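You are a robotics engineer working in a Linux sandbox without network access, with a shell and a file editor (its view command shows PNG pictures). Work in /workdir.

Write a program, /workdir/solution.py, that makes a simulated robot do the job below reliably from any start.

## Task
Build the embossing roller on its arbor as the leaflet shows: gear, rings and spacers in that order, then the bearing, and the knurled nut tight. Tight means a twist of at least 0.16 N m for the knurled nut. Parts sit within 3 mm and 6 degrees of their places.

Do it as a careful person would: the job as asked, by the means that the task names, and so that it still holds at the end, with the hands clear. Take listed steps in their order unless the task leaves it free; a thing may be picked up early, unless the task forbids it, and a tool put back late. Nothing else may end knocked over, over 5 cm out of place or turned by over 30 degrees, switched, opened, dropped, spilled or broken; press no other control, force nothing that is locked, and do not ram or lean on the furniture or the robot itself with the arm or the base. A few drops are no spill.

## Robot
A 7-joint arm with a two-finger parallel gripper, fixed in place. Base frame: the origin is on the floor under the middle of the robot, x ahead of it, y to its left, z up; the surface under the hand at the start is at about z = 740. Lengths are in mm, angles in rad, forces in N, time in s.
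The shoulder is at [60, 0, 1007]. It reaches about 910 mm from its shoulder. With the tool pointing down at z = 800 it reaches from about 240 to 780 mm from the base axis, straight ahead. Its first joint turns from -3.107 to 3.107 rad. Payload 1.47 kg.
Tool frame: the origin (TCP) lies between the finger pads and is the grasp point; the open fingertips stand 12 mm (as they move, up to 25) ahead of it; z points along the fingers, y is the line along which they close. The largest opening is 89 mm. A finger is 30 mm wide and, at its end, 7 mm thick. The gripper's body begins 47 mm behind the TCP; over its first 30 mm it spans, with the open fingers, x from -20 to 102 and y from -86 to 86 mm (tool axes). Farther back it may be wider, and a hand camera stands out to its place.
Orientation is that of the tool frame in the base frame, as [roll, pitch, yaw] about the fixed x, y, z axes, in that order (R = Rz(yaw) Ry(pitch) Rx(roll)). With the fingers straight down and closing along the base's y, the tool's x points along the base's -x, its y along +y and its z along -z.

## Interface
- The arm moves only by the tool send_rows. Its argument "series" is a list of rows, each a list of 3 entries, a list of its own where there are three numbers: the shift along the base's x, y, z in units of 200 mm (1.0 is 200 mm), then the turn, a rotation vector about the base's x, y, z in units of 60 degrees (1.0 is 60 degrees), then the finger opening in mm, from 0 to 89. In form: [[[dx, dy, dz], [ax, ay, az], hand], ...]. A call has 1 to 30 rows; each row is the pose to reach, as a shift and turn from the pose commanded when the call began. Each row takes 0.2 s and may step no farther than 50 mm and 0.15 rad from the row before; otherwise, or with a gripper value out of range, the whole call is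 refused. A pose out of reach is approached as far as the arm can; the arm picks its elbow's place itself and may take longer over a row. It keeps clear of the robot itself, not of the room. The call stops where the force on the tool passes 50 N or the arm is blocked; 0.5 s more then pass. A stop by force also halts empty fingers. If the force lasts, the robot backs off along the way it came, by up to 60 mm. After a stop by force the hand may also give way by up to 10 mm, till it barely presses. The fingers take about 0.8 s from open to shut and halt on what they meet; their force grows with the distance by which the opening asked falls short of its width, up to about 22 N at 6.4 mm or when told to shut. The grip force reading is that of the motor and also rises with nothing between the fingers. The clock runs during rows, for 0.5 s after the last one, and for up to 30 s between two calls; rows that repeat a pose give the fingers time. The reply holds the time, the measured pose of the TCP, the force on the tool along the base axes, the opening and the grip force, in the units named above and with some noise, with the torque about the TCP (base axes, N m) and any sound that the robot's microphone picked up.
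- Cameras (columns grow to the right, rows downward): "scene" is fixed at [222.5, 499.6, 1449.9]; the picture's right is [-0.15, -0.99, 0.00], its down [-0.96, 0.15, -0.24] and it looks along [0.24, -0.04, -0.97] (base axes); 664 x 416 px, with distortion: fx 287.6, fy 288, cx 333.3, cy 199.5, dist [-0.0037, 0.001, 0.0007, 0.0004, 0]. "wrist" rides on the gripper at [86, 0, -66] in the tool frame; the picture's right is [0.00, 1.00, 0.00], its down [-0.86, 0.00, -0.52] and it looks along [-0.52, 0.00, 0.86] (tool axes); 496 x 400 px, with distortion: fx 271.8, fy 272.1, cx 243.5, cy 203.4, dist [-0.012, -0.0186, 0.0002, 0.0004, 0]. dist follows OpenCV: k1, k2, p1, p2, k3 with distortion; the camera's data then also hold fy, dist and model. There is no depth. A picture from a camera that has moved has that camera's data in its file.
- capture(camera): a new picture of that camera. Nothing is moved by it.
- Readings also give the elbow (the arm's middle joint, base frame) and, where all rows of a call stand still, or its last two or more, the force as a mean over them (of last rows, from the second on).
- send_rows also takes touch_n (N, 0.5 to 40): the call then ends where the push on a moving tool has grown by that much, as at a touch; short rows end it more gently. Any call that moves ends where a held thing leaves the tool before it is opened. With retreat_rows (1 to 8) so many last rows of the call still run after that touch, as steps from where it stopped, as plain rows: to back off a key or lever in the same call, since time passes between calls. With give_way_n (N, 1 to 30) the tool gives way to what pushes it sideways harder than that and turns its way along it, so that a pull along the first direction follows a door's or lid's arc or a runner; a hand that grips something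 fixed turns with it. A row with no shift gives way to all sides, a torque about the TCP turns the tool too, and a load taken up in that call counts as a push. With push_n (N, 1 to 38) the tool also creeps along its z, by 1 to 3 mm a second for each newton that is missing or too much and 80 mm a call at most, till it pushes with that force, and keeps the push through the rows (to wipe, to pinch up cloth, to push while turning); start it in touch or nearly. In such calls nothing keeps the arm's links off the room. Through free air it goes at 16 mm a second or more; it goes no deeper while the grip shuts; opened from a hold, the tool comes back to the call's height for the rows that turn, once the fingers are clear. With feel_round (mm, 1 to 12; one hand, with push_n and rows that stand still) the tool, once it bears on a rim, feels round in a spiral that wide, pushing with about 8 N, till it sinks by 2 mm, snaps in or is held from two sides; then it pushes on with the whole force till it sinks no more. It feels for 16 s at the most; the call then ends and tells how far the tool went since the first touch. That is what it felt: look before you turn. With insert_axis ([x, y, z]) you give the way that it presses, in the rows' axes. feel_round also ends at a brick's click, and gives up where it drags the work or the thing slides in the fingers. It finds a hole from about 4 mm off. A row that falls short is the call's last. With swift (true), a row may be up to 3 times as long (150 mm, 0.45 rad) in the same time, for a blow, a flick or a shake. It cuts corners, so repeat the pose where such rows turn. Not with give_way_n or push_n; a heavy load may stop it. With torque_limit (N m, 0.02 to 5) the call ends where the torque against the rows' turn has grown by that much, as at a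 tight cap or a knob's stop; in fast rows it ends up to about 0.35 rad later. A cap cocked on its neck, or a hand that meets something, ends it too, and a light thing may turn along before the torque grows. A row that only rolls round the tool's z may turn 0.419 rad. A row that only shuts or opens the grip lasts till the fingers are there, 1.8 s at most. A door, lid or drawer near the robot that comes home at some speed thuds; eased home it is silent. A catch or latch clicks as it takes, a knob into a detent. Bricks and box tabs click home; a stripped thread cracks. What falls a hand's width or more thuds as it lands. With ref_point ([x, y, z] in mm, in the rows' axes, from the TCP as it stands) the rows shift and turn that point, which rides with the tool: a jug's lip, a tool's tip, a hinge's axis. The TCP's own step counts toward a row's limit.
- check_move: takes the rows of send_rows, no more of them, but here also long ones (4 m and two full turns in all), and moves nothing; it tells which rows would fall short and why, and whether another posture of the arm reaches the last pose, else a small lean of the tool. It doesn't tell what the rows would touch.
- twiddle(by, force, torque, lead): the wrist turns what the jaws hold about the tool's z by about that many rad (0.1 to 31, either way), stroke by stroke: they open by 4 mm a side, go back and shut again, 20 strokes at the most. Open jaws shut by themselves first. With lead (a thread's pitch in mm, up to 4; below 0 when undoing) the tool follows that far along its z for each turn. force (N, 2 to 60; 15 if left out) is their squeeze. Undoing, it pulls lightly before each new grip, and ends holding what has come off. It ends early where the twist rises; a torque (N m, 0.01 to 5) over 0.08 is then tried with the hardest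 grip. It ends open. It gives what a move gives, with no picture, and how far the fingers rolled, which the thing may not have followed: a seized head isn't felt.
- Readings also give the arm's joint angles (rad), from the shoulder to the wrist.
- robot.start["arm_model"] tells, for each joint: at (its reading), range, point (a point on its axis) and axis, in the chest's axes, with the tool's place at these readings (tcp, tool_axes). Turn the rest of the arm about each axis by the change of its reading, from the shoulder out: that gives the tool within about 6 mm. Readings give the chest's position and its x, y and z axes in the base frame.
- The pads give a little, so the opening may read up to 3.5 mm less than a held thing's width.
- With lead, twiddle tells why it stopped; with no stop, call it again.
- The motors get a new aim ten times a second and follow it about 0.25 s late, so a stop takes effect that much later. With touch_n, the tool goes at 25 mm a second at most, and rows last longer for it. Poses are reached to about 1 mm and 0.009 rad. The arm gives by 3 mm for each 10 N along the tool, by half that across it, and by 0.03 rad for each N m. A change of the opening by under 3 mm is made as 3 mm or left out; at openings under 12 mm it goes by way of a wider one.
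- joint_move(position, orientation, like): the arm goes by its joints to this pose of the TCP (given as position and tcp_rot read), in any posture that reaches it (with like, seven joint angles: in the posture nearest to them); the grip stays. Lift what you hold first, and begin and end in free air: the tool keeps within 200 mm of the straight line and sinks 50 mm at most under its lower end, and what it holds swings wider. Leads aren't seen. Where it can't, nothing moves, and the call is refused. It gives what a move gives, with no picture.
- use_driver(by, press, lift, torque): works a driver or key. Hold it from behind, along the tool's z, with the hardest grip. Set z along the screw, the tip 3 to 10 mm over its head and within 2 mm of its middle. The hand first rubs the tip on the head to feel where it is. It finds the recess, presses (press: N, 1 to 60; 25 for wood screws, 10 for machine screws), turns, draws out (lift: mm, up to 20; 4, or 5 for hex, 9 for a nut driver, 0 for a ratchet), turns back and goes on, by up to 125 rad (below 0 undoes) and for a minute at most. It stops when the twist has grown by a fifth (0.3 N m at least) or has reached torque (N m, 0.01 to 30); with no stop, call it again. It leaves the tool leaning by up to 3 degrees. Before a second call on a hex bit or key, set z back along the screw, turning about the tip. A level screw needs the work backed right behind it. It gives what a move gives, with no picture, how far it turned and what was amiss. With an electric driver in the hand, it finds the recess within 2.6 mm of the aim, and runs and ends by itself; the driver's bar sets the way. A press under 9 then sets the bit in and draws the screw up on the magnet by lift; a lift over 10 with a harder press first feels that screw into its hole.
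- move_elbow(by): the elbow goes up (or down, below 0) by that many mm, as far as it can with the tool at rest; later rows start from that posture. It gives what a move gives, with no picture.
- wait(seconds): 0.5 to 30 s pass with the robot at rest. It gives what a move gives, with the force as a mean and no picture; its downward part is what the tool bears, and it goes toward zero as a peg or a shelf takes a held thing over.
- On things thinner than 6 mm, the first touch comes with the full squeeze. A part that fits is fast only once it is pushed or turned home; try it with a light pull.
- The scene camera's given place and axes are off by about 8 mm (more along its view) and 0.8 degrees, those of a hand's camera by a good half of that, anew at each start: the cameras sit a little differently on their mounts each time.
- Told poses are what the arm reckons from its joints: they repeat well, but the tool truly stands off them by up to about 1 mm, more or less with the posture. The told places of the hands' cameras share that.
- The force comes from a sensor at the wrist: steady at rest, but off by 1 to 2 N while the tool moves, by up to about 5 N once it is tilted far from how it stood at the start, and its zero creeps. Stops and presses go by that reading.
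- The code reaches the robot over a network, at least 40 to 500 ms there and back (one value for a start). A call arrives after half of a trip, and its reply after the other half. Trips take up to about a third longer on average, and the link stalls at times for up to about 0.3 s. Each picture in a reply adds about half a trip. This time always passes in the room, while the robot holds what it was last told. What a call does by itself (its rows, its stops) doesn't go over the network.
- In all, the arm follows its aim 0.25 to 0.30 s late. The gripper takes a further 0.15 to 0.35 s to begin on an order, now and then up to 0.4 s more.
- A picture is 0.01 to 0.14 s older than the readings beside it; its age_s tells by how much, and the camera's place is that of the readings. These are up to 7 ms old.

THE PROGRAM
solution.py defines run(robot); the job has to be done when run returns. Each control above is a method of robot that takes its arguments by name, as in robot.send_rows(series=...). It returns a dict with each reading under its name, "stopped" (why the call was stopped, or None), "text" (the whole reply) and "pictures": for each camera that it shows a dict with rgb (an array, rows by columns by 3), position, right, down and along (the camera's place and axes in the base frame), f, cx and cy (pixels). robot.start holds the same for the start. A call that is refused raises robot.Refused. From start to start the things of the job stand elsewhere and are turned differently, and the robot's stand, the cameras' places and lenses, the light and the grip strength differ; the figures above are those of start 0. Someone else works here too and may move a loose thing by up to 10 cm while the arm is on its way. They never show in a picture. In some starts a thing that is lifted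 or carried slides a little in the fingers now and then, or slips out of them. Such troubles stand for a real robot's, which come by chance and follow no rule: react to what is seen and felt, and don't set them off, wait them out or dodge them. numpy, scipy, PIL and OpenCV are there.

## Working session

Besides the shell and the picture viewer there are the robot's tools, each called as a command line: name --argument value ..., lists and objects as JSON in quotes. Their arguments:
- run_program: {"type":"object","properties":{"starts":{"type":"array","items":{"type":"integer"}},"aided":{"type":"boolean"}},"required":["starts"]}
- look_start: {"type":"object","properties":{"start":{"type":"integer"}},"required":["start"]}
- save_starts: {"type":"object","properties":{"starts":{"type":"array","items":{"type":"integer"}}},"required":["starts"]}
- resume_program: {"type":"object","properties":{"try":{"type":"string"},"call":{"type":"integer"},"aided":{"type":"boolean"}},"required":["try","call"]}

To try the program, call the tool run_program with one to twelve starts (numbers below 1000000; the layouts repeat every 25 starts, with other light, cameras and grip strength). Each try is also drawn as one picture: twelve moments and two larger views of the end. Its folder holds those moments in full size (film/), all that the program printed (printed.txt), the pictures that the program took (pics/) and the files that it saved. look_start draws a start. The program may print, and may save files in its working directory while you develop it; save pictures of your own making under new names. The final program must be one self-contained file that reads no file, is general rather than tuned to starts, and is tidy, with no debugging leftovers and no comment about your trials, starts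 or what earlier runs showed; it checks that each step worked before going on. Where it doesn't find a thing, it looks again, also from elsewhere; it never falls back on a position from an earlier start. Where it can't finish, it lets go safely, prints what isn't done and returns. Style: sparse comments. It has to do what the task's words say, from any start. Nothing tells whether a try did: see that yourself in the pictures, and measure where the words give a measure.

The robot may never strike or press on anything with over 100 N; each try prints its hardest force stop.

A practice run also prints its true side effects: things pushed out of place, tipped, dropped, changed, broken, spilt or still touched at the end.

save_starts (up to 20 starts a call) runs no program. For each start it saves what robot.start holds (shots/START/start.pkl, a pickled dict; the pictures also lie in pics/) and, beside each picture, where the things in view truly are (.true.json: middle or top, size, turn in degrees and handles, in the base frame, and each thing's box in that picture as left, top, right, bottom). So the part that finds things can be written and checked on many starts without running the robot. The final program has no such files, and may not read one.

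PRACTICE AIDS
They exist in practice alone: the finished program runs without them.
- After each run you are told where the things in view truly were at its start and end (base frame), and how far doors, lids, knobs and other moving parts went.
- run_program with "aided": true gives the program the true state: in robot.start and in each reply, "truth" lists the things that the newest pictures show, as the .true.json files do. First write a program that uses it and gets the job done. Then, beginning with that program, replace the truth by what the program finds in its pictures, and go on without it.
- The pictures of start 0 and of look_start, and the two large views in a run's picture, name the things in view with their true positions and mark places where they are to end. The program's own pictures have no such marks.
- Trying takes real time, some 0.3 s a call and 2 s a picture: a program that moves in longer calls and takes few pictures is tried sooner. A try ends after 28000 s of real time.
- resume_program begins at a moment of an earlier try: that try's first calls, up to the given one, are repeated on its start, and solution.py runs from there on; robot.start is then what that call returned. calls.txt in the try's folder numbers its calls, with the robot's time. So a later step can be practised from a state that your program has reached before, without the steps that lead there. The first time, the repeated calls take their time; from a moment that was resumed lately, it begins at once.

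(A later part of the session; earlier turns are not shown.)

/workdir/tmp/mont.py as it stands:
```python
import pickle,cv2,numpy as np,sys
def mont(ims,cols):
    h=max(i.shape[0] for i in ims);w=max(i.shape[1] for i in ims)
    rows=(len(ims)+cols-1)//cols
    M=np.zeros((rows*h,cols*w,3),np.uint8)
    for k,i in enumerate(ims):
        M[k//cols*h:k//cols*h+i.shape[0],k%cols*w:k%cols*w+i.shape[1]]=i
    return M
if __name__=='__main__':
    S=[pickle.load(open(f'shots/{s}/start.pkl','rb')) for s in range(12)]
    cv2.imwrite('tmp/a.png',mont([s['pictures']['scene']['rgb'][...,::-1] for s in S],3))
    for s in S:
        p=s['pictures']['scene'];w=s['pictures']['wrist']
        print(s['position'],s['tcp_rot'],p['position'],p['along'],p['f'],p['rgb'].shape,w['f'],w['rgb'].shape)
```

View /workdir/tmp/a.png

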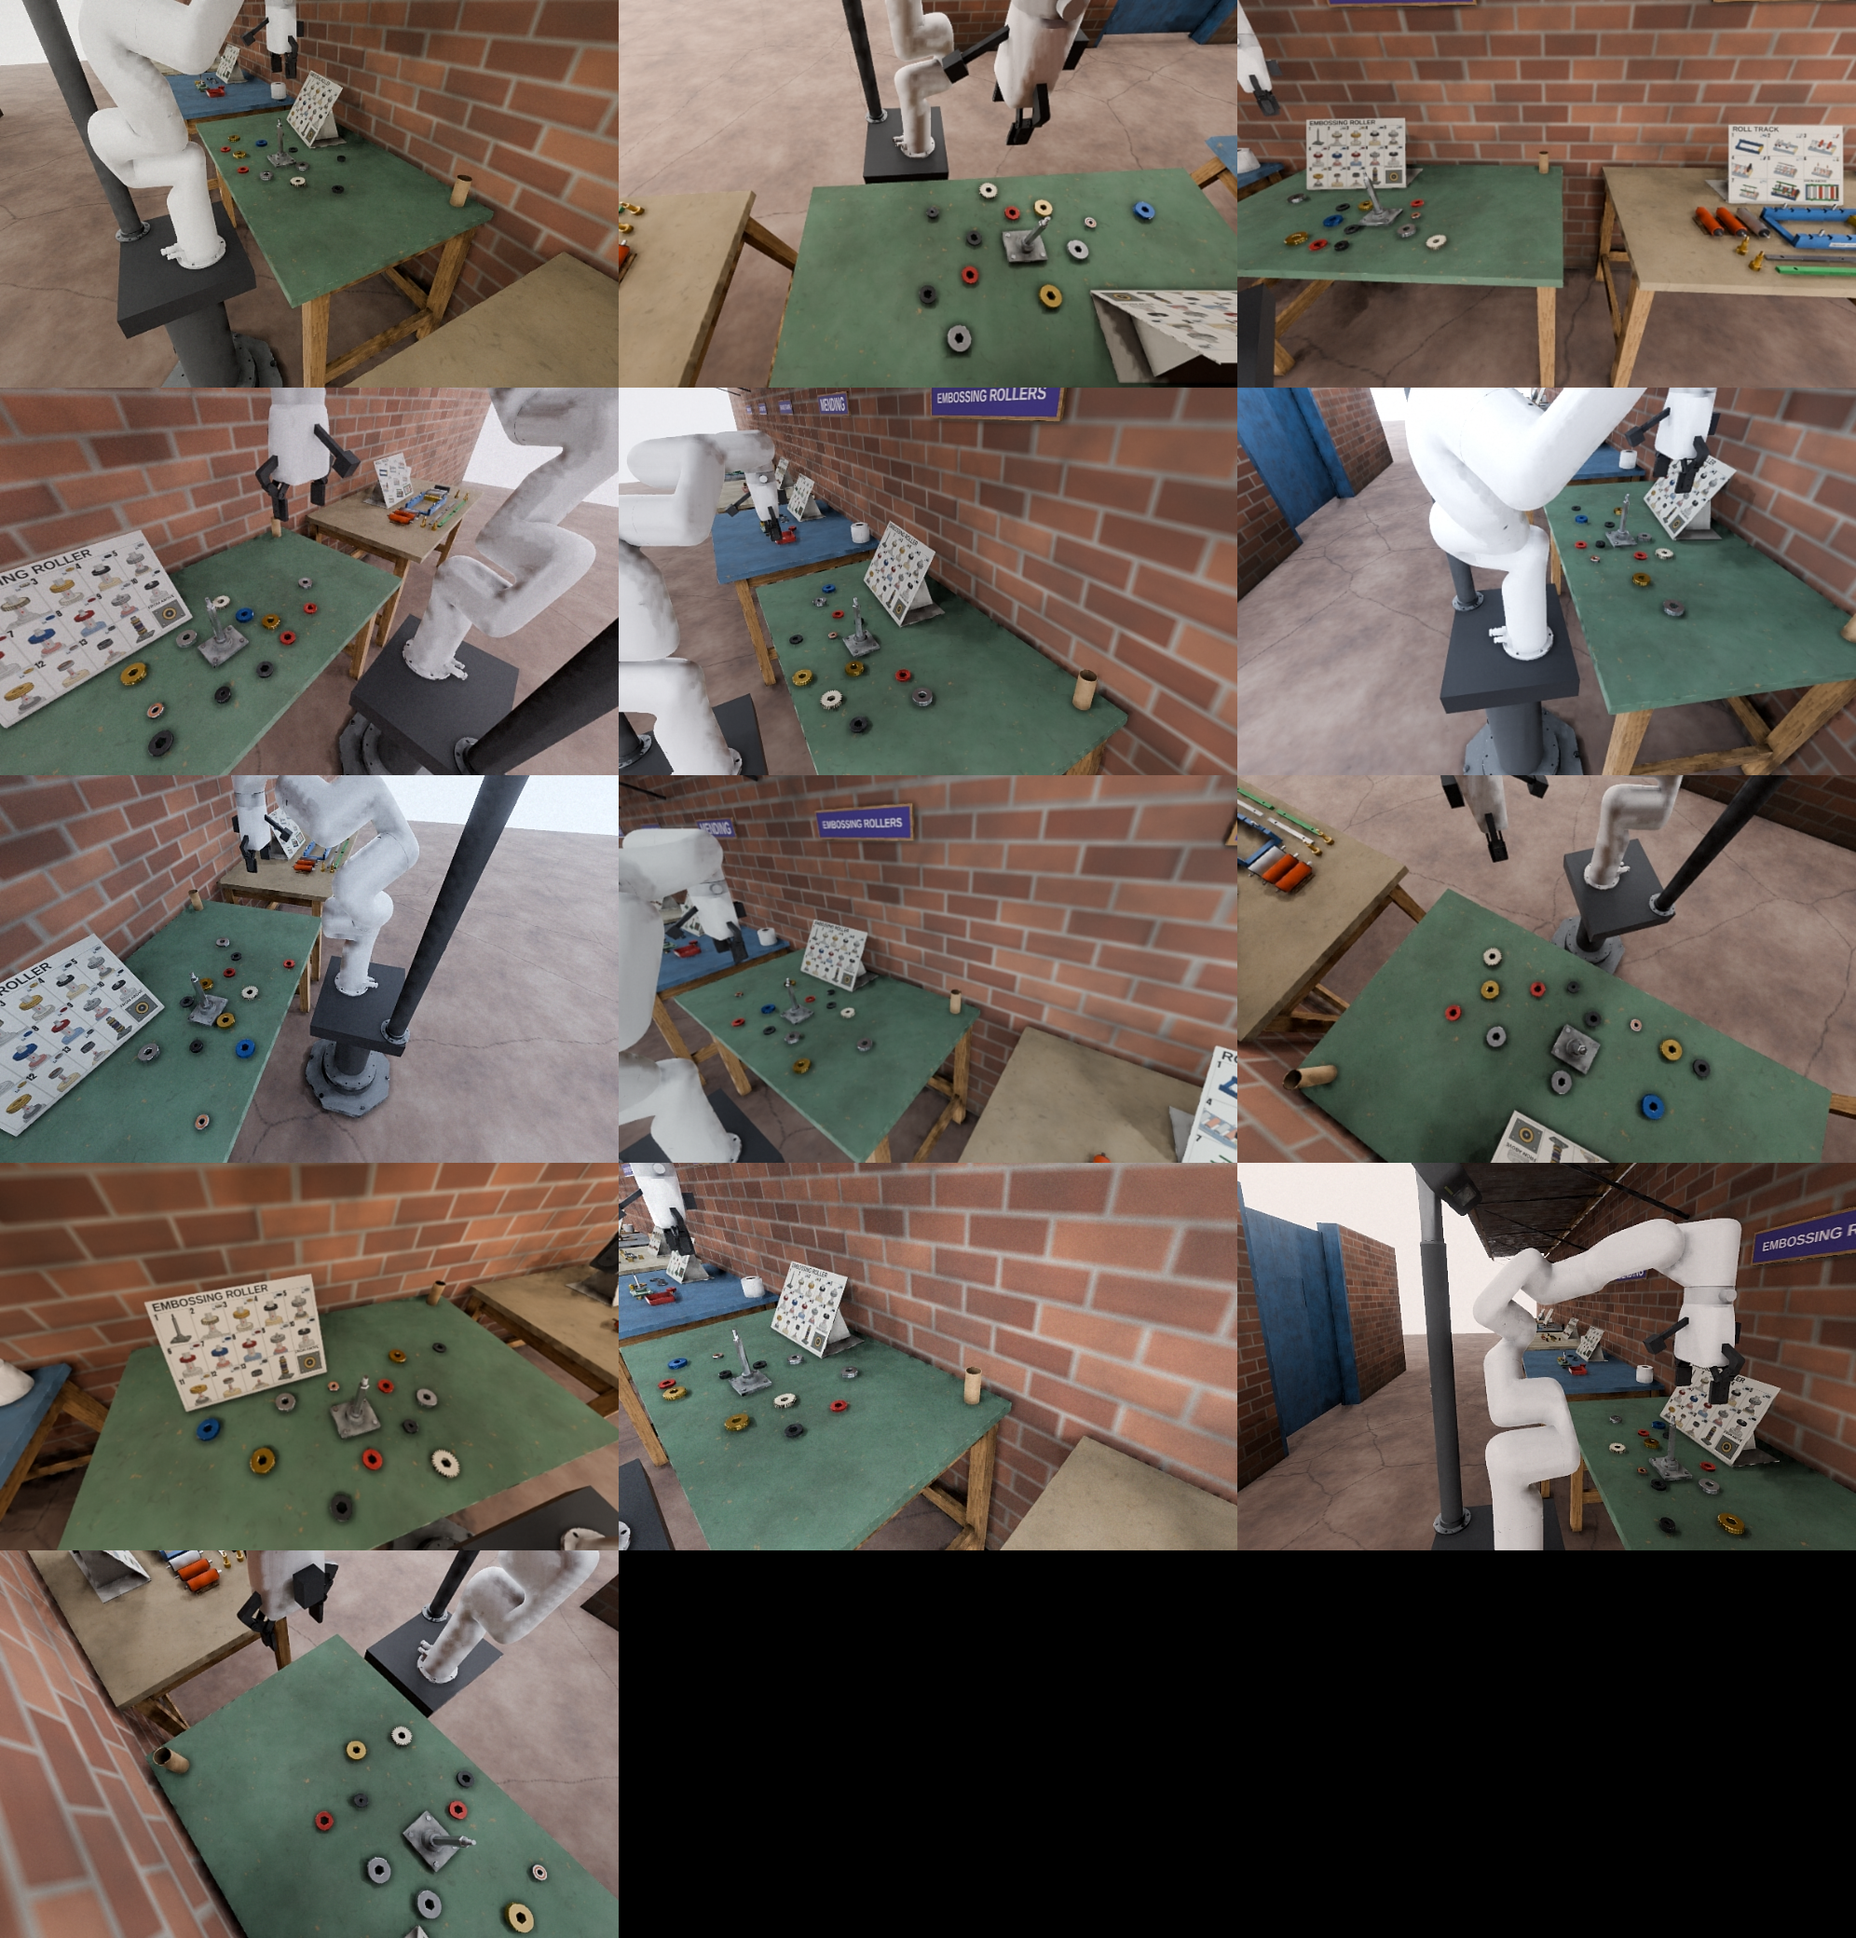

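View /workdir/tmp/b.png

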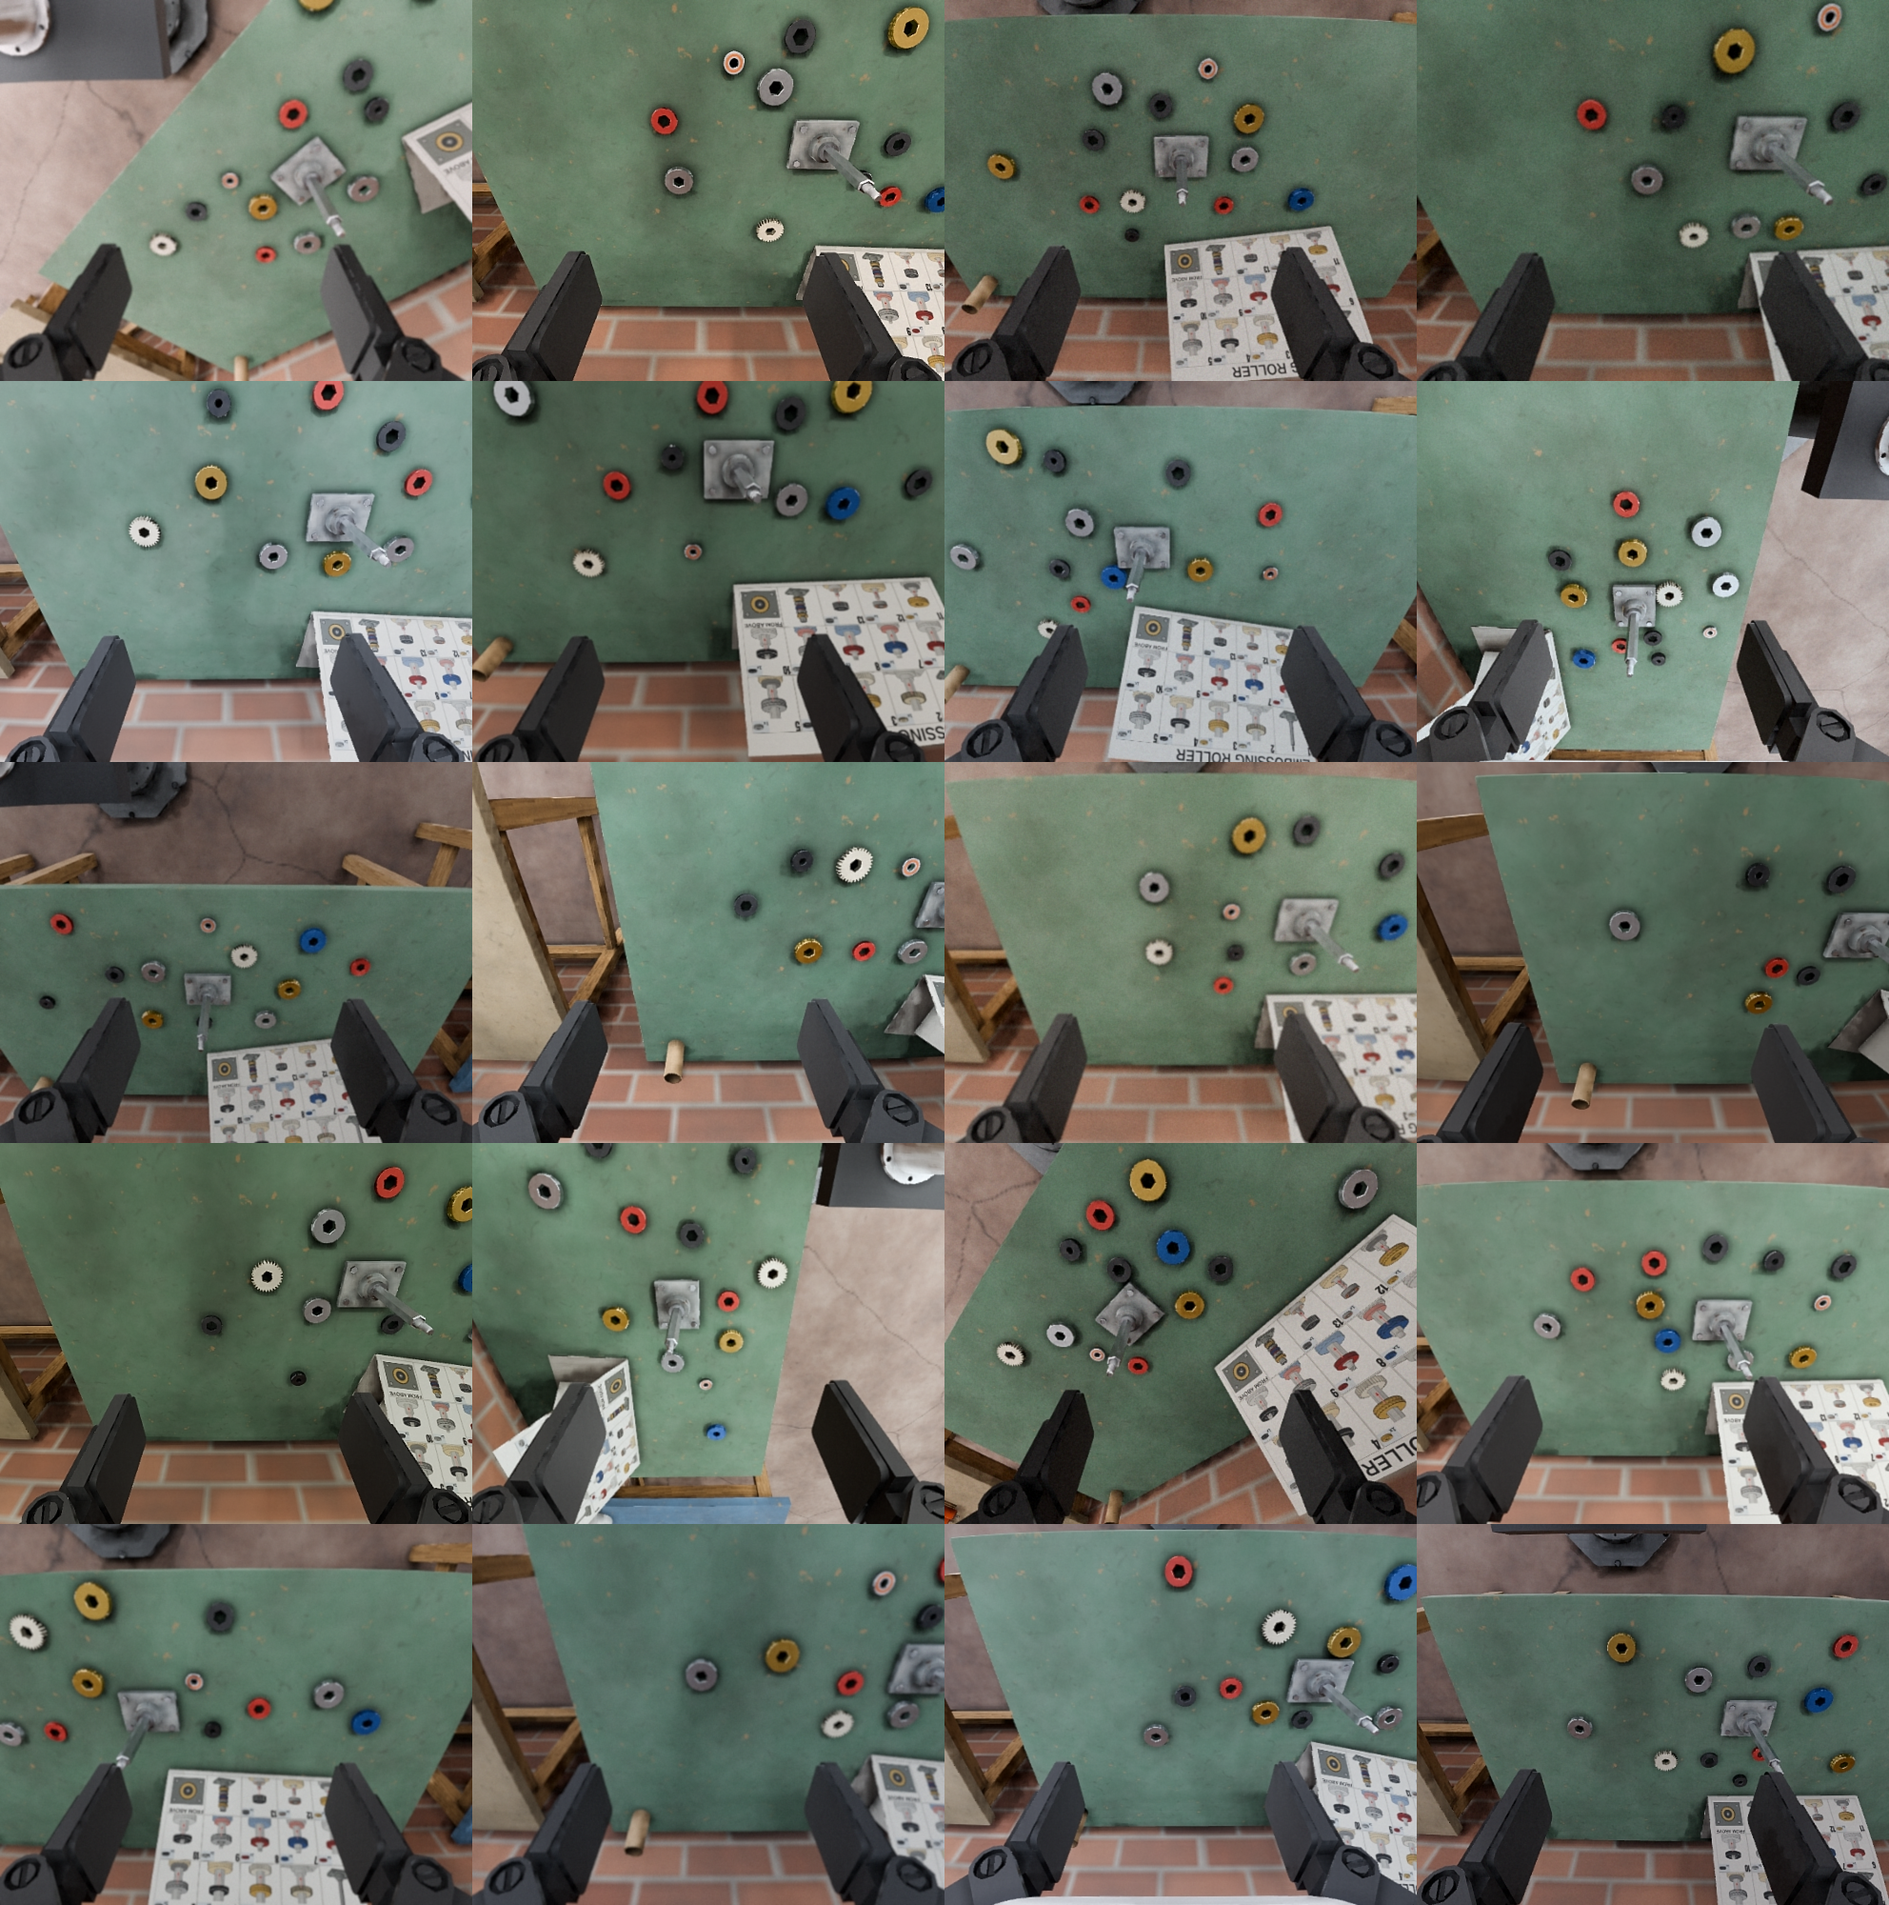

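```bash
cd /workdir; cat > tmp/geo.py <<'E'
import pickle,cv2,numpy as np,json
from mont import mont
def proj(p,X):
    X=np.asarray(X,float);d=X-np.asarray(p['position'])
    z=d@np.asarray(p['along']);x=d@np.asarray(p['right'])/z;y=d@np.asarray(p['down'])/z
    k1,k2,p1,p2,k3=p['dist'];r2=x*x+y*y;g=1+k1*r2+k2*r2*r2+k3*r2**3
    u=p['f']*(x*g+2*p1*x*y+p2*(r2+2*x*x))+p['cx'];v=p['fy']*(y*g+p1*(r2+2*y*y)+2*p2*x*y)+p['cy']
    bad=(z<=0)|(r2>3.5)
    return np.stack([np.where(bad,-1e4,u),np.where(bad,-1e4,v)],-1)
def ray(p,uv):
    K=np.array([[p['f'],0,p['cx']],[0,p['fy'],p['cy']],[0,0,1.]])
    n=cv2.undistortPoints(np.array(uv,float).reshape(-1,1,2),K,np.array(p['dist'],float)).reshape(-1,2)
    return n[:,:1]*np.array(p['right'])+n[:,1:]*np.array(p['down'])+np.array(p['along'])
def hit(p,uv,z):
    d=ray(p,uv);o=np.array(p['position']);return o+d*((z-o[2])/d[:,2])[:,None]
def rect(p,x0,x1,y0,y1,z,s):
    xs=np.arange(x0,x1,s);ys=np.arange(y1,y0,-s)
    X,Y=np.meshgrid(xs,ys);uv=proj(p,np.stack([X,Y,np.full_like(X,z,dtype=float)],-1)).astype(np.float32)
    return cv2.remap(p['rgb'],uv[...,0],uv[...,1],cv2.INTER_CUBIC)
def start(k): return pickle.load(open(f'/workdir/shots/{k}/start.pkl','rb'))
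def truth(k): return json.load(open(f'/workdir/shots/{k}/pics/000_scene.true.json'))['things']
E
cat > tmp/c.py <<'E'
import sys; sys.path.insert(0,'tmp')
from geo import *
for k in range(25):
    T=truth(k)
    L=sorted([(round(np.hypot(t['centre'][0]-60,t['centre'][1])),t['name']) for t in T])
    print(k,L[0],[l for l in L if l[0]>715])
s=start(0)
print(hit(s['pictures']['wrist'],[[325,185]],755),hit(s['pictures']['scene'],[[341,226]],755))
s=start(2)
p=s['pictures']['wrist']
cv2.imwrite('tmp/a.png',cv2.resize(start(4)['pictures']['scene']['rgb'][110:300,150:420,::-1],None,fx=5,fy=5,interpolation=cv2.INTER_CUBIC))
print(hit(p,[[249,163]],752), hit(p,[[232,258],[405,240]],745))
E
python3 tmp/c.py
```

```text
0 (426, 'ball bearing') []
1 (325, 'ball bearing') [(724, 'red spacer'), (810, 'blued wave ring')]
2 (341, 'steel quilting ring') [(805, 'blued wave ring')]
3 (290, 'brass dot ring') [(730, 'red spacer'), (746, 'blued wave ring')]
4 (220, 'knurled nut') [(832, 'blued wave ring')]
5 (262, 'brass dot ring') [(747, 'black spacer')]
6 (260, 'brass dot ring') [(731, 'ball bearing')]
7 (363, 'steel quilting ring') [(781, 'blued wave ring')]
8 (328, 'red spacer') [(740, 'brass dot ring'), (780, 'steel quilting ring'), (829, 'red spacer')]
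9 (372, 'knurled nut') []
10 (333, 'brass dot ring') [(792, 'brass dot ring')]
11 (339, 'knurled nut') [(723, 'blued wave ring')]
12 (420, 'steel quilting ring') [(776, 'brass dot ring'), (844, 'ball bearing')]
13 (289, 'knurled nut') [(768, 'blued wave ring')]
14 (365, 'knurled nut') [(725, 'steel quilting ring')]
15 (371, 'red spacer') [(772, 'brass dot ring')]
16 (297, 'drive gear') [(727, 'steel quilting ring'), (837, 'blued wave ring')]
17 (412, 'steel quilting ring') [(824, 'black spacer'), (851, 'brass dot ring')]
18 (260, 'red spacer') []
19 (301, 'brass dot ring') [(740, 'knurled nut'), (831, 'ball bearing'), (848, 'brass dot ring')]
20 (430, 'knurled nut') [(734, 'blued wave ring')]
21 (276, 'drive gear') [(828, 'blued wave ring')]
22 (349, 'brass dot ring') [(718, 'blued wave ring'), (734, 'ball bearing')]
23 (371, 'knurled nut') [(758, 'red spacer'), (797, 'black spacer'), (824, 'steel quilting ring'), (866, 'blued wave ring')]
24 (284, 'drive gear') [(765, 'blued wave ring'), (842, 'black spacer')]
[[327.83470261 467.05579782 755.        ]] [[324.62429464 464.89438639 755.        ]]
[[451.80008617 351.73830012 752.        ]] [[705.05305062 312.94804788 745.        ]
 [649.14493319 724.00445863 745.        ]]
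```

View /workdir/tmp/a.png

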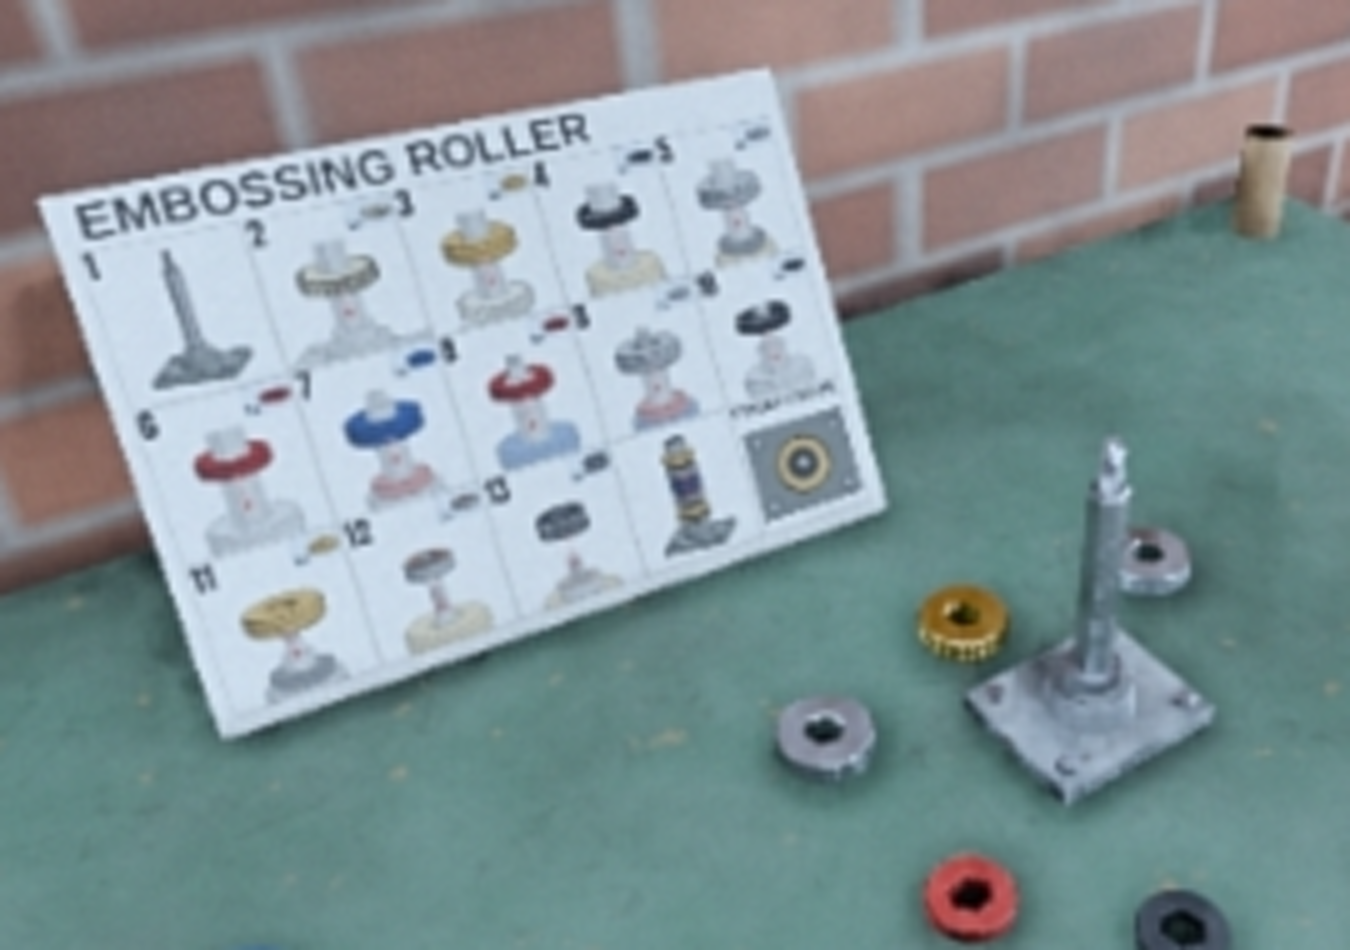

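```bash
cd /workdir; cat > solution.py <<'E'
import numpy as np, pickle, time
from scipy.spatial.transform import Rotation as Rot
def pose(r): return np.array(r['position'],float), Rot.from_euler('xyz',r['tcp_rot']).as_matrix()
def tool(head,tilt=0):
    return (Rot.from_euler('z',head)*Rot.from_euler('y',-tilt)).as_matrix()@np.diag([-1.,1,-1])
class A:
    def __init__(s,robot):
        s.robot=robot;s.r=robot.start;s.p,s.R=pose(s.r);s.w=89;s.log=[]
    def go(s,p,R=None,w=None,**kw):
        R=s.R if R is None else R; s.w=s.w if w is None else w
        d=np.array(p,float)-s.p;a=Rot.from_matrix(R@s.R.T).as_rotvec()
        n=max(1,int(np.ceil(max(np.linalg.norm(d)/40,np.linalg.norm(a)/.14))))
        rows=[[(d*k/n/200).tolist(),(a*k/n/(np.pi/3)).tolist(),s.w] for k in range(1,n+1)]
        s.r=s.robot.send_rows(series=rows,**kw);s.p=np.array(p,float);s.R=R
        p1,R1=pose(s.r)
        print('go',np.round(p,1),'err',(p1-s.p).round(2),Rot.from_matrix(R1@R.T).as_rotvec().round(4),s.r['stopped'],list(s.r['pictures']),s.r['time'],s.r['joint angles'])
    def snap(s,name):
        r=s.robot.capture(camera='wrist');s.log.append((name,r));return r
def run(robot):
    a=A(robot);ar=np.array([452.,352,0])
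    print([m for m in dir(robot) if not m.startswith('_')])
    a.go([500,450,1100],tool(0.1,0.6));print(a.r['text']);print(a.snap('leaf')['text'])
    a.go([500,500,1000],tool(0.1,0.6));a.snap('leaf2')
    a.go([430,352,1050],tool(0))
    for h in (0,0.7,1.4,2.2,-0.7,):
        if h==-0.7: a.go([452,352,1000],tool(0.7))
        a.go([452,352,1000],tool(h))
        a.go([452,352,950],tool(h));a.snap(f'top{h}')
        a.go([452,352,1000],tool(h))
    a.go([452,352,1000],tool(0.7))
    u=np.array([np.cos(.7),np.sin(.7),0])
    a.go(ar-u*60+[0,0,1000],tool(0.7,0.5))
    a.go(ar-u*60+[0,0,910],tool(0.7,0.5));a.snap('side')
    a.go(ar-u*60+[0,0,850],tool(0.7,0.5));a.snap('side2')
    a.go(ar-u*60+[0,0,1000],tool(0.7,0))
    for t in robot.start['truth']:
        if t['name'] in('drive gear','ball bearing','knurled nut','brass dot ring','steel quilting ring'):
            c=np.array(t['centre'])
            if np.hypot(c[0]-60,c[1])>650: continue
            h=np.arctan2(c[1],c[0]-60)
            a.go([c[0],c[1],1000],tool(h))
            if np.linalg.norm(c[:2]-ar[:2])>150:
                a.go([c[0],c[1],800]);a.snap(t['name']);a.go([c[0],c[1],1000])
    rows=[[[1,1,-.5],[0,0,0],89],[[3,3,-.5],[0,0,0],89]]
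    print(robot.check_move(series=rows))
    pickle.dump(a.log,open('log.pkl','wb'))
E
```

```text
(no output)
```

run_program --starts '[2]' --aided true

```text
start 2: the program ran to its end; ended at 66 s after 52 calls; force stops 0; side effects: none; picture: runs/004_start2/film.png
truly, at the start (base frame, mm): drive gear middle [571.0, 240.0, 746.0], turned 83.0 degrees; brass dot ring middle [378.0, 480.0, 747.0], turned -95.0 degrees; black spacer middle [425.0, 171.0, 744.0], turned -165.0 degrees; steel quilting ring middle [325.0, 214.0, 747.0], turned -131.0 degrees; red spacer middle [582.0, 452.0, 744.0], turned -7.0 degrees; blued wave ring middle [563.0, 629.0, 747.0], turned 42.0 degrees; red spacer middle [582.0, 137.0, 744.0], turned 12.0 degrees; steel quilting ring middle [463.0, 484.0, 747.0], turned 85.0 degrees; black spacer middle [355.0, 310.0, 744.0], turned -64.0 degrees; brass dot ring middle [483.0, -37.0, 747.0], turned -170.0 degrees; ball bearing middle [291.0, 395.0, 745.0], turned 179.0 degrees; knurled nut middle [673.0, 230.0, 747.0], turned -69.0 degrees
truly, at the end (base frame, mm): drive gear middle [615.0, 320.0, 746.0], turned 75.0 degrees; brass dot ring middle [378.0, 480.0, 747.0], turned -95.0 degrees; black spacer middle [425.0, 171.0, 744.0], turned -165.0 degrees; steel quilting ring middle [325.0, 214.0, 747.0], turned -131.0 degrees; red spacer middle [582.0, 452.0, 744.0], turned -7.0 degrees; blued wave ring middle [563.0, 629.0, 747.0], turned 42.0 degrees; red spacer middle [582.0, 137.0, 744.0], turned 12.0 degrees; steel quilting ring middle [463.0, 484.0, 747.0], turned 85.0 degrees; black spacer middle [355.0, 310.0, 744.0], turned -64.0 degrees; brass dot ring middle [483.0, -37.0, 747.0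], turned -170.0 degrees; ball bearing middle [291.0, 395.0, 745.0], turned 179.0 degrees; knurled nut middle [673.0, 230.0, 747.0], turned -69.0 degrees
9.0 [-1.288, 1.463, 2.149, 2.002, -1.196, 2.035, -1.45]
go [ 291.  395. 1000.] err [ 0.7  0.1 -0.7] [-0.0022  0.0022 -0.771 ] None [] 62.0 [-0.222, 1.189, 1.972, 1.913, -1.061, 1.791, -1.587]
go [291. 395. 800.] err [0.1 0.5 0.4] [ 0.001   0.0047 -0.771 ] None [] 64.4 [-0.271, 1.4, 1.602, 2.166, -1.408, 1.497, -1.518]
go [ 291.  395. 1000.] err [0.1 0.1 0.7] [ 0.0039  0.0043 -0.771 ] None [] 66.1 [-0.225, 1.187, 1.976, 1.915, -1.059, 1.785, -1.587]
{'stopped': None, 'text': 'would fall short: row 1, 2 (row 1: the arm is stretched; short by 31.0 mm and 0.0 rad; no clear posture reaches the last pose from here)', 'would fall short': 'row 1, 2 (row 1: the arm is stretched; short by 31.0 mm and 0.0 rad; no clear posture reaches the last pose from here)', 'truth': [{'name': 'drive gear', 'centre': [615.0, 320.0, 746.0], 'size': [58.0, 58.0, 12.0], 'yaw': 75.0, 'tilt': 0, 'foot_top_z': [740.0, 752.0]}, {'name': 'brass dot ring', 'centre': [378.0, 480.0, 747.0], 'size': [56.0, 56.0, 14.0], 'yaw': -95.0, 'tilt': 0, 'foot_top_z': [740.0, 754.0]}, {'name': 'black spacer', 'centre': [425.0, 171.0, 744.0], 'size': [44.0, 44.0, 9.0], 'yaw': -165.0, 'tilt': 0, 'foot_top_z': [740.0, 749.0]}, {'name': 'steel quilting ring', 'centre': [325.0, 214.0, 747.0], 'size': [56.0, 56.0, 14.0], 'yaw': -131.0, 'tilt': 0, 'foot_top_z': [740.0, 754.0]}, {'name': 'red spacer', 'centre': [582.0, 452.0, 744.0], 'size': [44.0, 44.0, 9.0], 'yaw': -7.0, 'tilt': 0, 'foot_top_z': [740.0, 749.0]}, {'name': 'blued wave ring', 'centre': [563.0, 629.0, 747.0], 'size': [56.0, 56.0, 14.0], 'yaw': 42.0, 'tilt': 0, 'foot_top_z': [740.0, 754.0]}, {'name': 'red spacer',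 'centre': [582.0, 137.0, 744.0], 'size': [44.0, 44.0, 9.0], 'yaw': 12.0, 'tilt': 0, 'foot_top_z': [740.0, 749.0]}, {'name': 'steel quilting ring', 'centre': [463.0, 484.0, 747.0], 'size': [56.0, 56.0, 14.0], 'yaw': 85.0, 'tilt': 0, 'foot_top_z': [740.0, 754.0]}, {'name': 'black spacer', 'centre': [355.0, 310.0, 744.0], 'size': [44.0, 44.0, 9.0], 'yaw': -64.0, 'tilt': 0, 'foot_top_z': [740.0, 749.0]}, {'name': 'brass dot ring', 'centre': [483.0, -37.0, 747.0], 'size': [56.0, 56.0, 14.0], 'yaw': -170.0, 'tilt': 0, 'foot_top_z': [740.0, 754.0]}, {'name': 'ball bearing', 'centre': [291.0, 395.0, 745.0], 'size': [32.0, 32.0, 10.0], 'yaw': 179.0, 'tilt': 0, 'foot_top_z': [740.0, 750.0]}, {'name': 'knurled nut', 'centre': [673.0, 230.0, 747.0], 'size': [36.0, 36.0, 14.0], 'yaw': -69.0, 'tilt': 0, 'foot_top_z': [740.0, 754.0]}], 'pictures': {}}
```

```bash
cd /workdir; ls runs/004_start2 runs/004_start2/pics | head -60; cut -c1-260 runs/004_start2/printed.txt | head -90; head -8 runs/004_start2/calls.txt | cut -c1-200
```

```text
runs/004_start2:
calls.txt
film
film.png
log.pkl
pics
printed.txt
solution.py

runs/004_start2/pics:
000_scene.json
000_scene.png
000_wrist.json
000_wrist.png
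002_wrist.json
002_wrist.png
004_wrist.json
004_wrist.png
009_wrist.json
009_wrist.png
014_wrist.json
014_wrist.png
019_wrist.json
019_wrist.png
023_wrist.json
023_wrist.png
030_wrist.json
030_wrist.png
036_wrist.json
036_wrist.png
038_wrist.json
038_wrist.png
043_wrist.json
043_wrist.png
049_wrist.json
049_wrist.png
056_wrist.json
056_wrist.png
061_wrist.json
061_wrist.png
['Refused', 'start']
go [ 500  450 1100] err [-0.3  0.1  0.1] [-0.0047  0.0005  0.0014] None [] 1.9 [0.902, 0.199, 0.03, 1.599, -0.532, 0.984, -2.098]
time: 1.9
position: [499.7, 450.1, 1100.1]
tcp_rot: [-3.136, 0.599, -3.037]
force: [-0.1, 0.0, 0.0]
moment: [0.02, -0.03, 0.0]
width: 88.7
grip_force: 0.1
joint angles: [0.902, 0.199, 0.03, 1.599, -0.532, 0.984, -2.098]
elbow: [127.0, 87.0, 1284.0]
joints allow a turn about the tool's z of: [5.236, -0.873]
chest position: [-0.0, -0.2, 1006.8]
chest axes: [[1.0, 0.0, 0.0], [0.0, 1.0, 0.0], [0.0, 0.0, 1.0]]
taken
go [ 500  500 1000] err [0.6 0.8 1.4] [-0.0011 -0.0021  0.0027] None [] 3.3 [0.937, 0.387, 0.033, 1.6, -0.637, 0.841, -1.918]
go [ 430  352 1050] err [-0.7 -0.4  0.2] [ 0.0036 -0.002   0.0036] None [] 5.1 [0.675, 0.103, 0.091, 1.681, -0.007, 1.356, -2.377]
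go [ 452  352 1000] err [ 0.7 -0.4  0.9] [0.0016 0.002  0.0016] None [] 6.1 [0.653, 0.173, 0.084, 1.731, -0.012, 1.237, -2.405]
go [452 352 950] err [ 0.4 -0.1  0.3] [0.0016 0.002  0.0036] None [] 7.1 [0.648, 0.204, 0.089, 1.838, -0.017, 1.1, -2.402]
go [ 452  352 1000] err [-0.2 -0.6  0.1] [0.0016 0.002  0.0036] None [] 8.3 [0.641, 0.171, 0.098, 1.738, -0.014, 1.232, -2.403]
go [ 452  352 1000] err [0.5 0.2 0. ] [ 0.0003  0.0003 -0.0024] None [] 10.1 [0.4, 0.185, 0.363, 1.731, -0.068, 1.237, -3.061]
go [452 352 950] err [ 0.2 -0.1  0.8] [ 0.0012  0.001  -0.0034] None [] 11.1 [0.4, 0.216, 0.361, 1.836, -0.084, 1.103, -3.047]
go [ 452  352 1000] err [ 0.4 -0.1  0.6] [ 0.0012  0.001  -0.0034] None [] 12.5 [0.394, 0.185, 0.368, 1.731, -0.068, 1.237, -3.06]
go [ 452  352 1000] err [-0.3  1.1 -0.5] [-0.0001 -0.0006 -0.0024] None [] 15.1 [-0.25, 1.34, 1.993, 1.627, -1.295, 1.965, -3.058]
go [452 352 950] err [ 0.4 -0.1  0. ] [ 0.0003  0.0016 -0.0024] None [] 16.9 [-0.295, 1.419, 1.936, 1.728, -1.353, 1.901, -3.042]
go [ 452  352 1000] err [0.1 0.  0.4] [ 0.0003  0.0016 -0.0004] None [] 18.2 [-0.251, 1.339, 1.995, 1.625, -1.295, 1.967, -3.061]
go [ 452  352 1000] err [ 0.3  0.2 -0.3] [ 0.0011  0.0041 -0.7654] None [] 19.0 [-0.14, 1.536, 2.178, 1.618, -1.492, 2.173, -3.063]
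go [452 352 950] err [-0.5 -0.4  0. ] [-4.000e-04  1.600e-03 -7.654e-01] None [] 20.0 [-0.188, 1.635, 2.121, 1.724, -1.55, 2.124, -3.051]
go [ 452  352 1000] err [ 0.   0.3 -0.5] [-4.000e-04  1.600e-03 -7.654e-01] None [] 21.1 [-0.136, 1.538, 2.18, 1.616, -1.496, 2.176, -3.061]
go [ 452  352 1000] err [0.4 0.1 0.7] [-0.0029 -0.0031 -0.7686] None [] 23.9 [-0.154, 1.506, 2.15, 1.616, -1.468, 2.149, -1.562]
go [ 452  352 1000] err [0.3 0.2 0.6] [-0.001  -0.0047 -0.7696] None [] 26.5 [-0.178, 1.47, 2.114, 1.618, -1.428, 2.107, -0.166]
go [452 352 950] err [-0.5  0.4 -0.3] [ 0.0008 -0.0014 -0.7666] None [] 27.5 [-0.227, 1.564, 2.054, 1.724, -1.484, 2.047, -0.154]
go [ 452  352 1000] err [-0.1 -0.3  0.3] [ 0.0015  0.0015 -0.7666] None [] 28.7 [-0.182, 1.473, 2.115, 1.621, -1.426, 2.105, -0.168]
go [ 452  352 1000] err [0.  0.1 0.4] [ 6.000e-04  3.400e-03 -7.626e-01] None [] 31.3 [-0.155, 1.51, 2.152, 1.614, -1.464, 2.147, -1.567]
go [ 406.1  313.3 1000. ] err [0.59 0.15 0.  ] [ 0.2838  0.2356 -0.6742] None [] 32.7 [-0.553, 1.745, 2.213, 2.36, -1.695, 1.883, -1.429]
go [406.1 313.3 910. ] err [-0.21 -0.05  0.4 ] [ 0.2826  0.2373 -0.675 ] None [] 33.9 [-0.756, 1.698, 1.916, 2.491, -1.799, 1.607, -1.405]
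go [406.1 313.3 850. ] err [ 0.79 -0.45  0.7 ] [ 0.2834  0.2376 -0.6745] None [] 35.0 [-0.826, 1.681, 1.719, 2.531, -1.932, 1.47, -1.386]
go [ 406.1  313.3 1000. ] err [0.49 0.15 0.  ] [ 3.800e-03  2.000e-04 -7.696e-01] None [] 36.5 [-0.421, 1.353, 2.051, 1.869, -1.199, 1.943, -1.497]
go [ 571.  240. 1000.] err [ 0.9 -0.5  0.5] [-1.600e-03 -1.000e-04 -7.687e-01] None [] 38.1 [-0.431, 1.316, 1.948, 1.449, -1.346, 1.967, -1.7]
go [571. 240. 800.] err [0.1 0.  0. ] [-0.0035 -0.0033 -0.7687] None [] 39.8 [-0.559, 1.607, 1.7, 1.73, -1.592, 1.707, -1.644]
go [ 571.  240. 1000.] err [ 0.2 -0.3  0.1] [-6.000e-04 -0.000e+00 -7.707e-01] None [] 41.5 [-0.433, 1.319, 1.951, 1.452, -1.347, 1.967, -1.696]
go [ 378.  480. 1000.] err [0.5 0.2 0. ] [-0.0076  0.001  -0.7731] None [] 43.7 [0.136, 1.258, 1.878, 1.389, -1.299, 1.92, -1.733]
go [ 325.  214. 1000.] err [ 0.  -0.3  0.1] [ 0.0064 -0.0013 -0.7679] None [] 45.7 [-0.702, 1.513, 2.258, 2.264, -1.049, 2.035, -1.346]
go [325. 214. 800.] err [0.2 0.  0. ] [-0.0022  0.0015 -0.7679] None [] 47.3 [-0.922, 1.716, 1.726, 2.569, -1.517, 1.778, -1.412]
go [ 325.  214. 1000.] err [ 0.  -0.3  0.2] [ 1.600e-03  5.000e-04 -7.669e-01] None [] 49.1 [-0.738, 1.47, 2.243, 2.265, -1.025, 1.993, -1.372]
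go [ 463.  484. 1000.] err [ 0.5 -0.8  0.4] [-0.0029  0.0019 -0.7679] None [] 51.3 [0.234, 1.213, 1.761, 1.061, -1.335, 1.906, -1.881]
go [ 483.  -37. 1000.] err [-0.4 -0.3  0.2] [ 7.900e-03  6.000e-04 -7.664e-01] None [] 54.7 [-1.262, 1.511, 2.18, 2.005, -1.223, 2.079, -1.433]
go [483. -37. 800.] err [-0.3 -0.1  0.4] [ 0.0019  0.0025 -0.7663] None [] 56.3 [-1.45, 1.735, 1.744, 2.281, -1.581, 1.808, -1.473]
go [ 483.  -37. 1000.] err [ 0.7 -0.7 -0.8] [ 0.0028  0.002  -0.7663] None [] 59.0 [-1.288, 1.463, 2.149, 2.002, -1.196, 2.035, -1.45]
go [ 291.  395. 1000.] err [ 0.7  0.1 -0.7] [-0.0022  0.0022 -0.771 ] None [] 62.0 [-0.222, 1.189, 1.972, 1.913, -1.061, 1.791, -1.587]
go [291. 395. 800.] err [0.1 0.5 0.4] [ 0.001   0.0047 -0.771 ] None [] 64.4 [-0.271, 1.4, 1.602, 2.166, -1.408, 1.497, -1.518]
go [ 291.  395. 1000.] err [0.1 0.1 0.7] [ 0.0039  0.0043 -0.771 ] None [] 66.1 [-0.225, 1.187, 1.976, 1.915, -1.059, 1.785, -1.587]
{'stopped': None, 'text': 'would fall short: row 1, 2 (row 1: the arm is stretched; short by 31.0 mm and 0.0 rad; no clear posture reaches the last pose from here)', 'would fall short': 'row 1, 2 (row 1: the arm is stretched; short by 31.0 mm and 0.0 rad; no c
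1 1.9 s send_rows
2 2.0 s capture
3 3.3 s send_rows
4 3.3 s capture
5 5.1 s send_rows
6 6.1 s send_rows
7 7.1 s send_rows
8 7.2 s capture
```

```bash
cd /workdir; cat > tmp/c.py <<'E'
import sys; sys.path.insert(0,'tmp')
from geo import *
L=pickle.load(open('runs/004_start2/log.pkl','rb'))
print([n for n,r in L]); print(L[0][1].keys())
ims=[r['pictures']['wrist']['rgb'][...,::-1] for n,r in L]
cv2.imwrite('tmp/a.png',mont(ims,4))
E
python3 tmp/c.py
```

```text
['leaf', 'leaf2', 'top0', 'top0.7', 'top1.4', 'top2.2', 'top-0.7', 'side', 'side2', 'drive gear', 'steel quilting ring', 'brass dot ring', 'ball bearing']
dict_keys(['stopped', 'text', 'taken', 'truth', 'pictures'])
```

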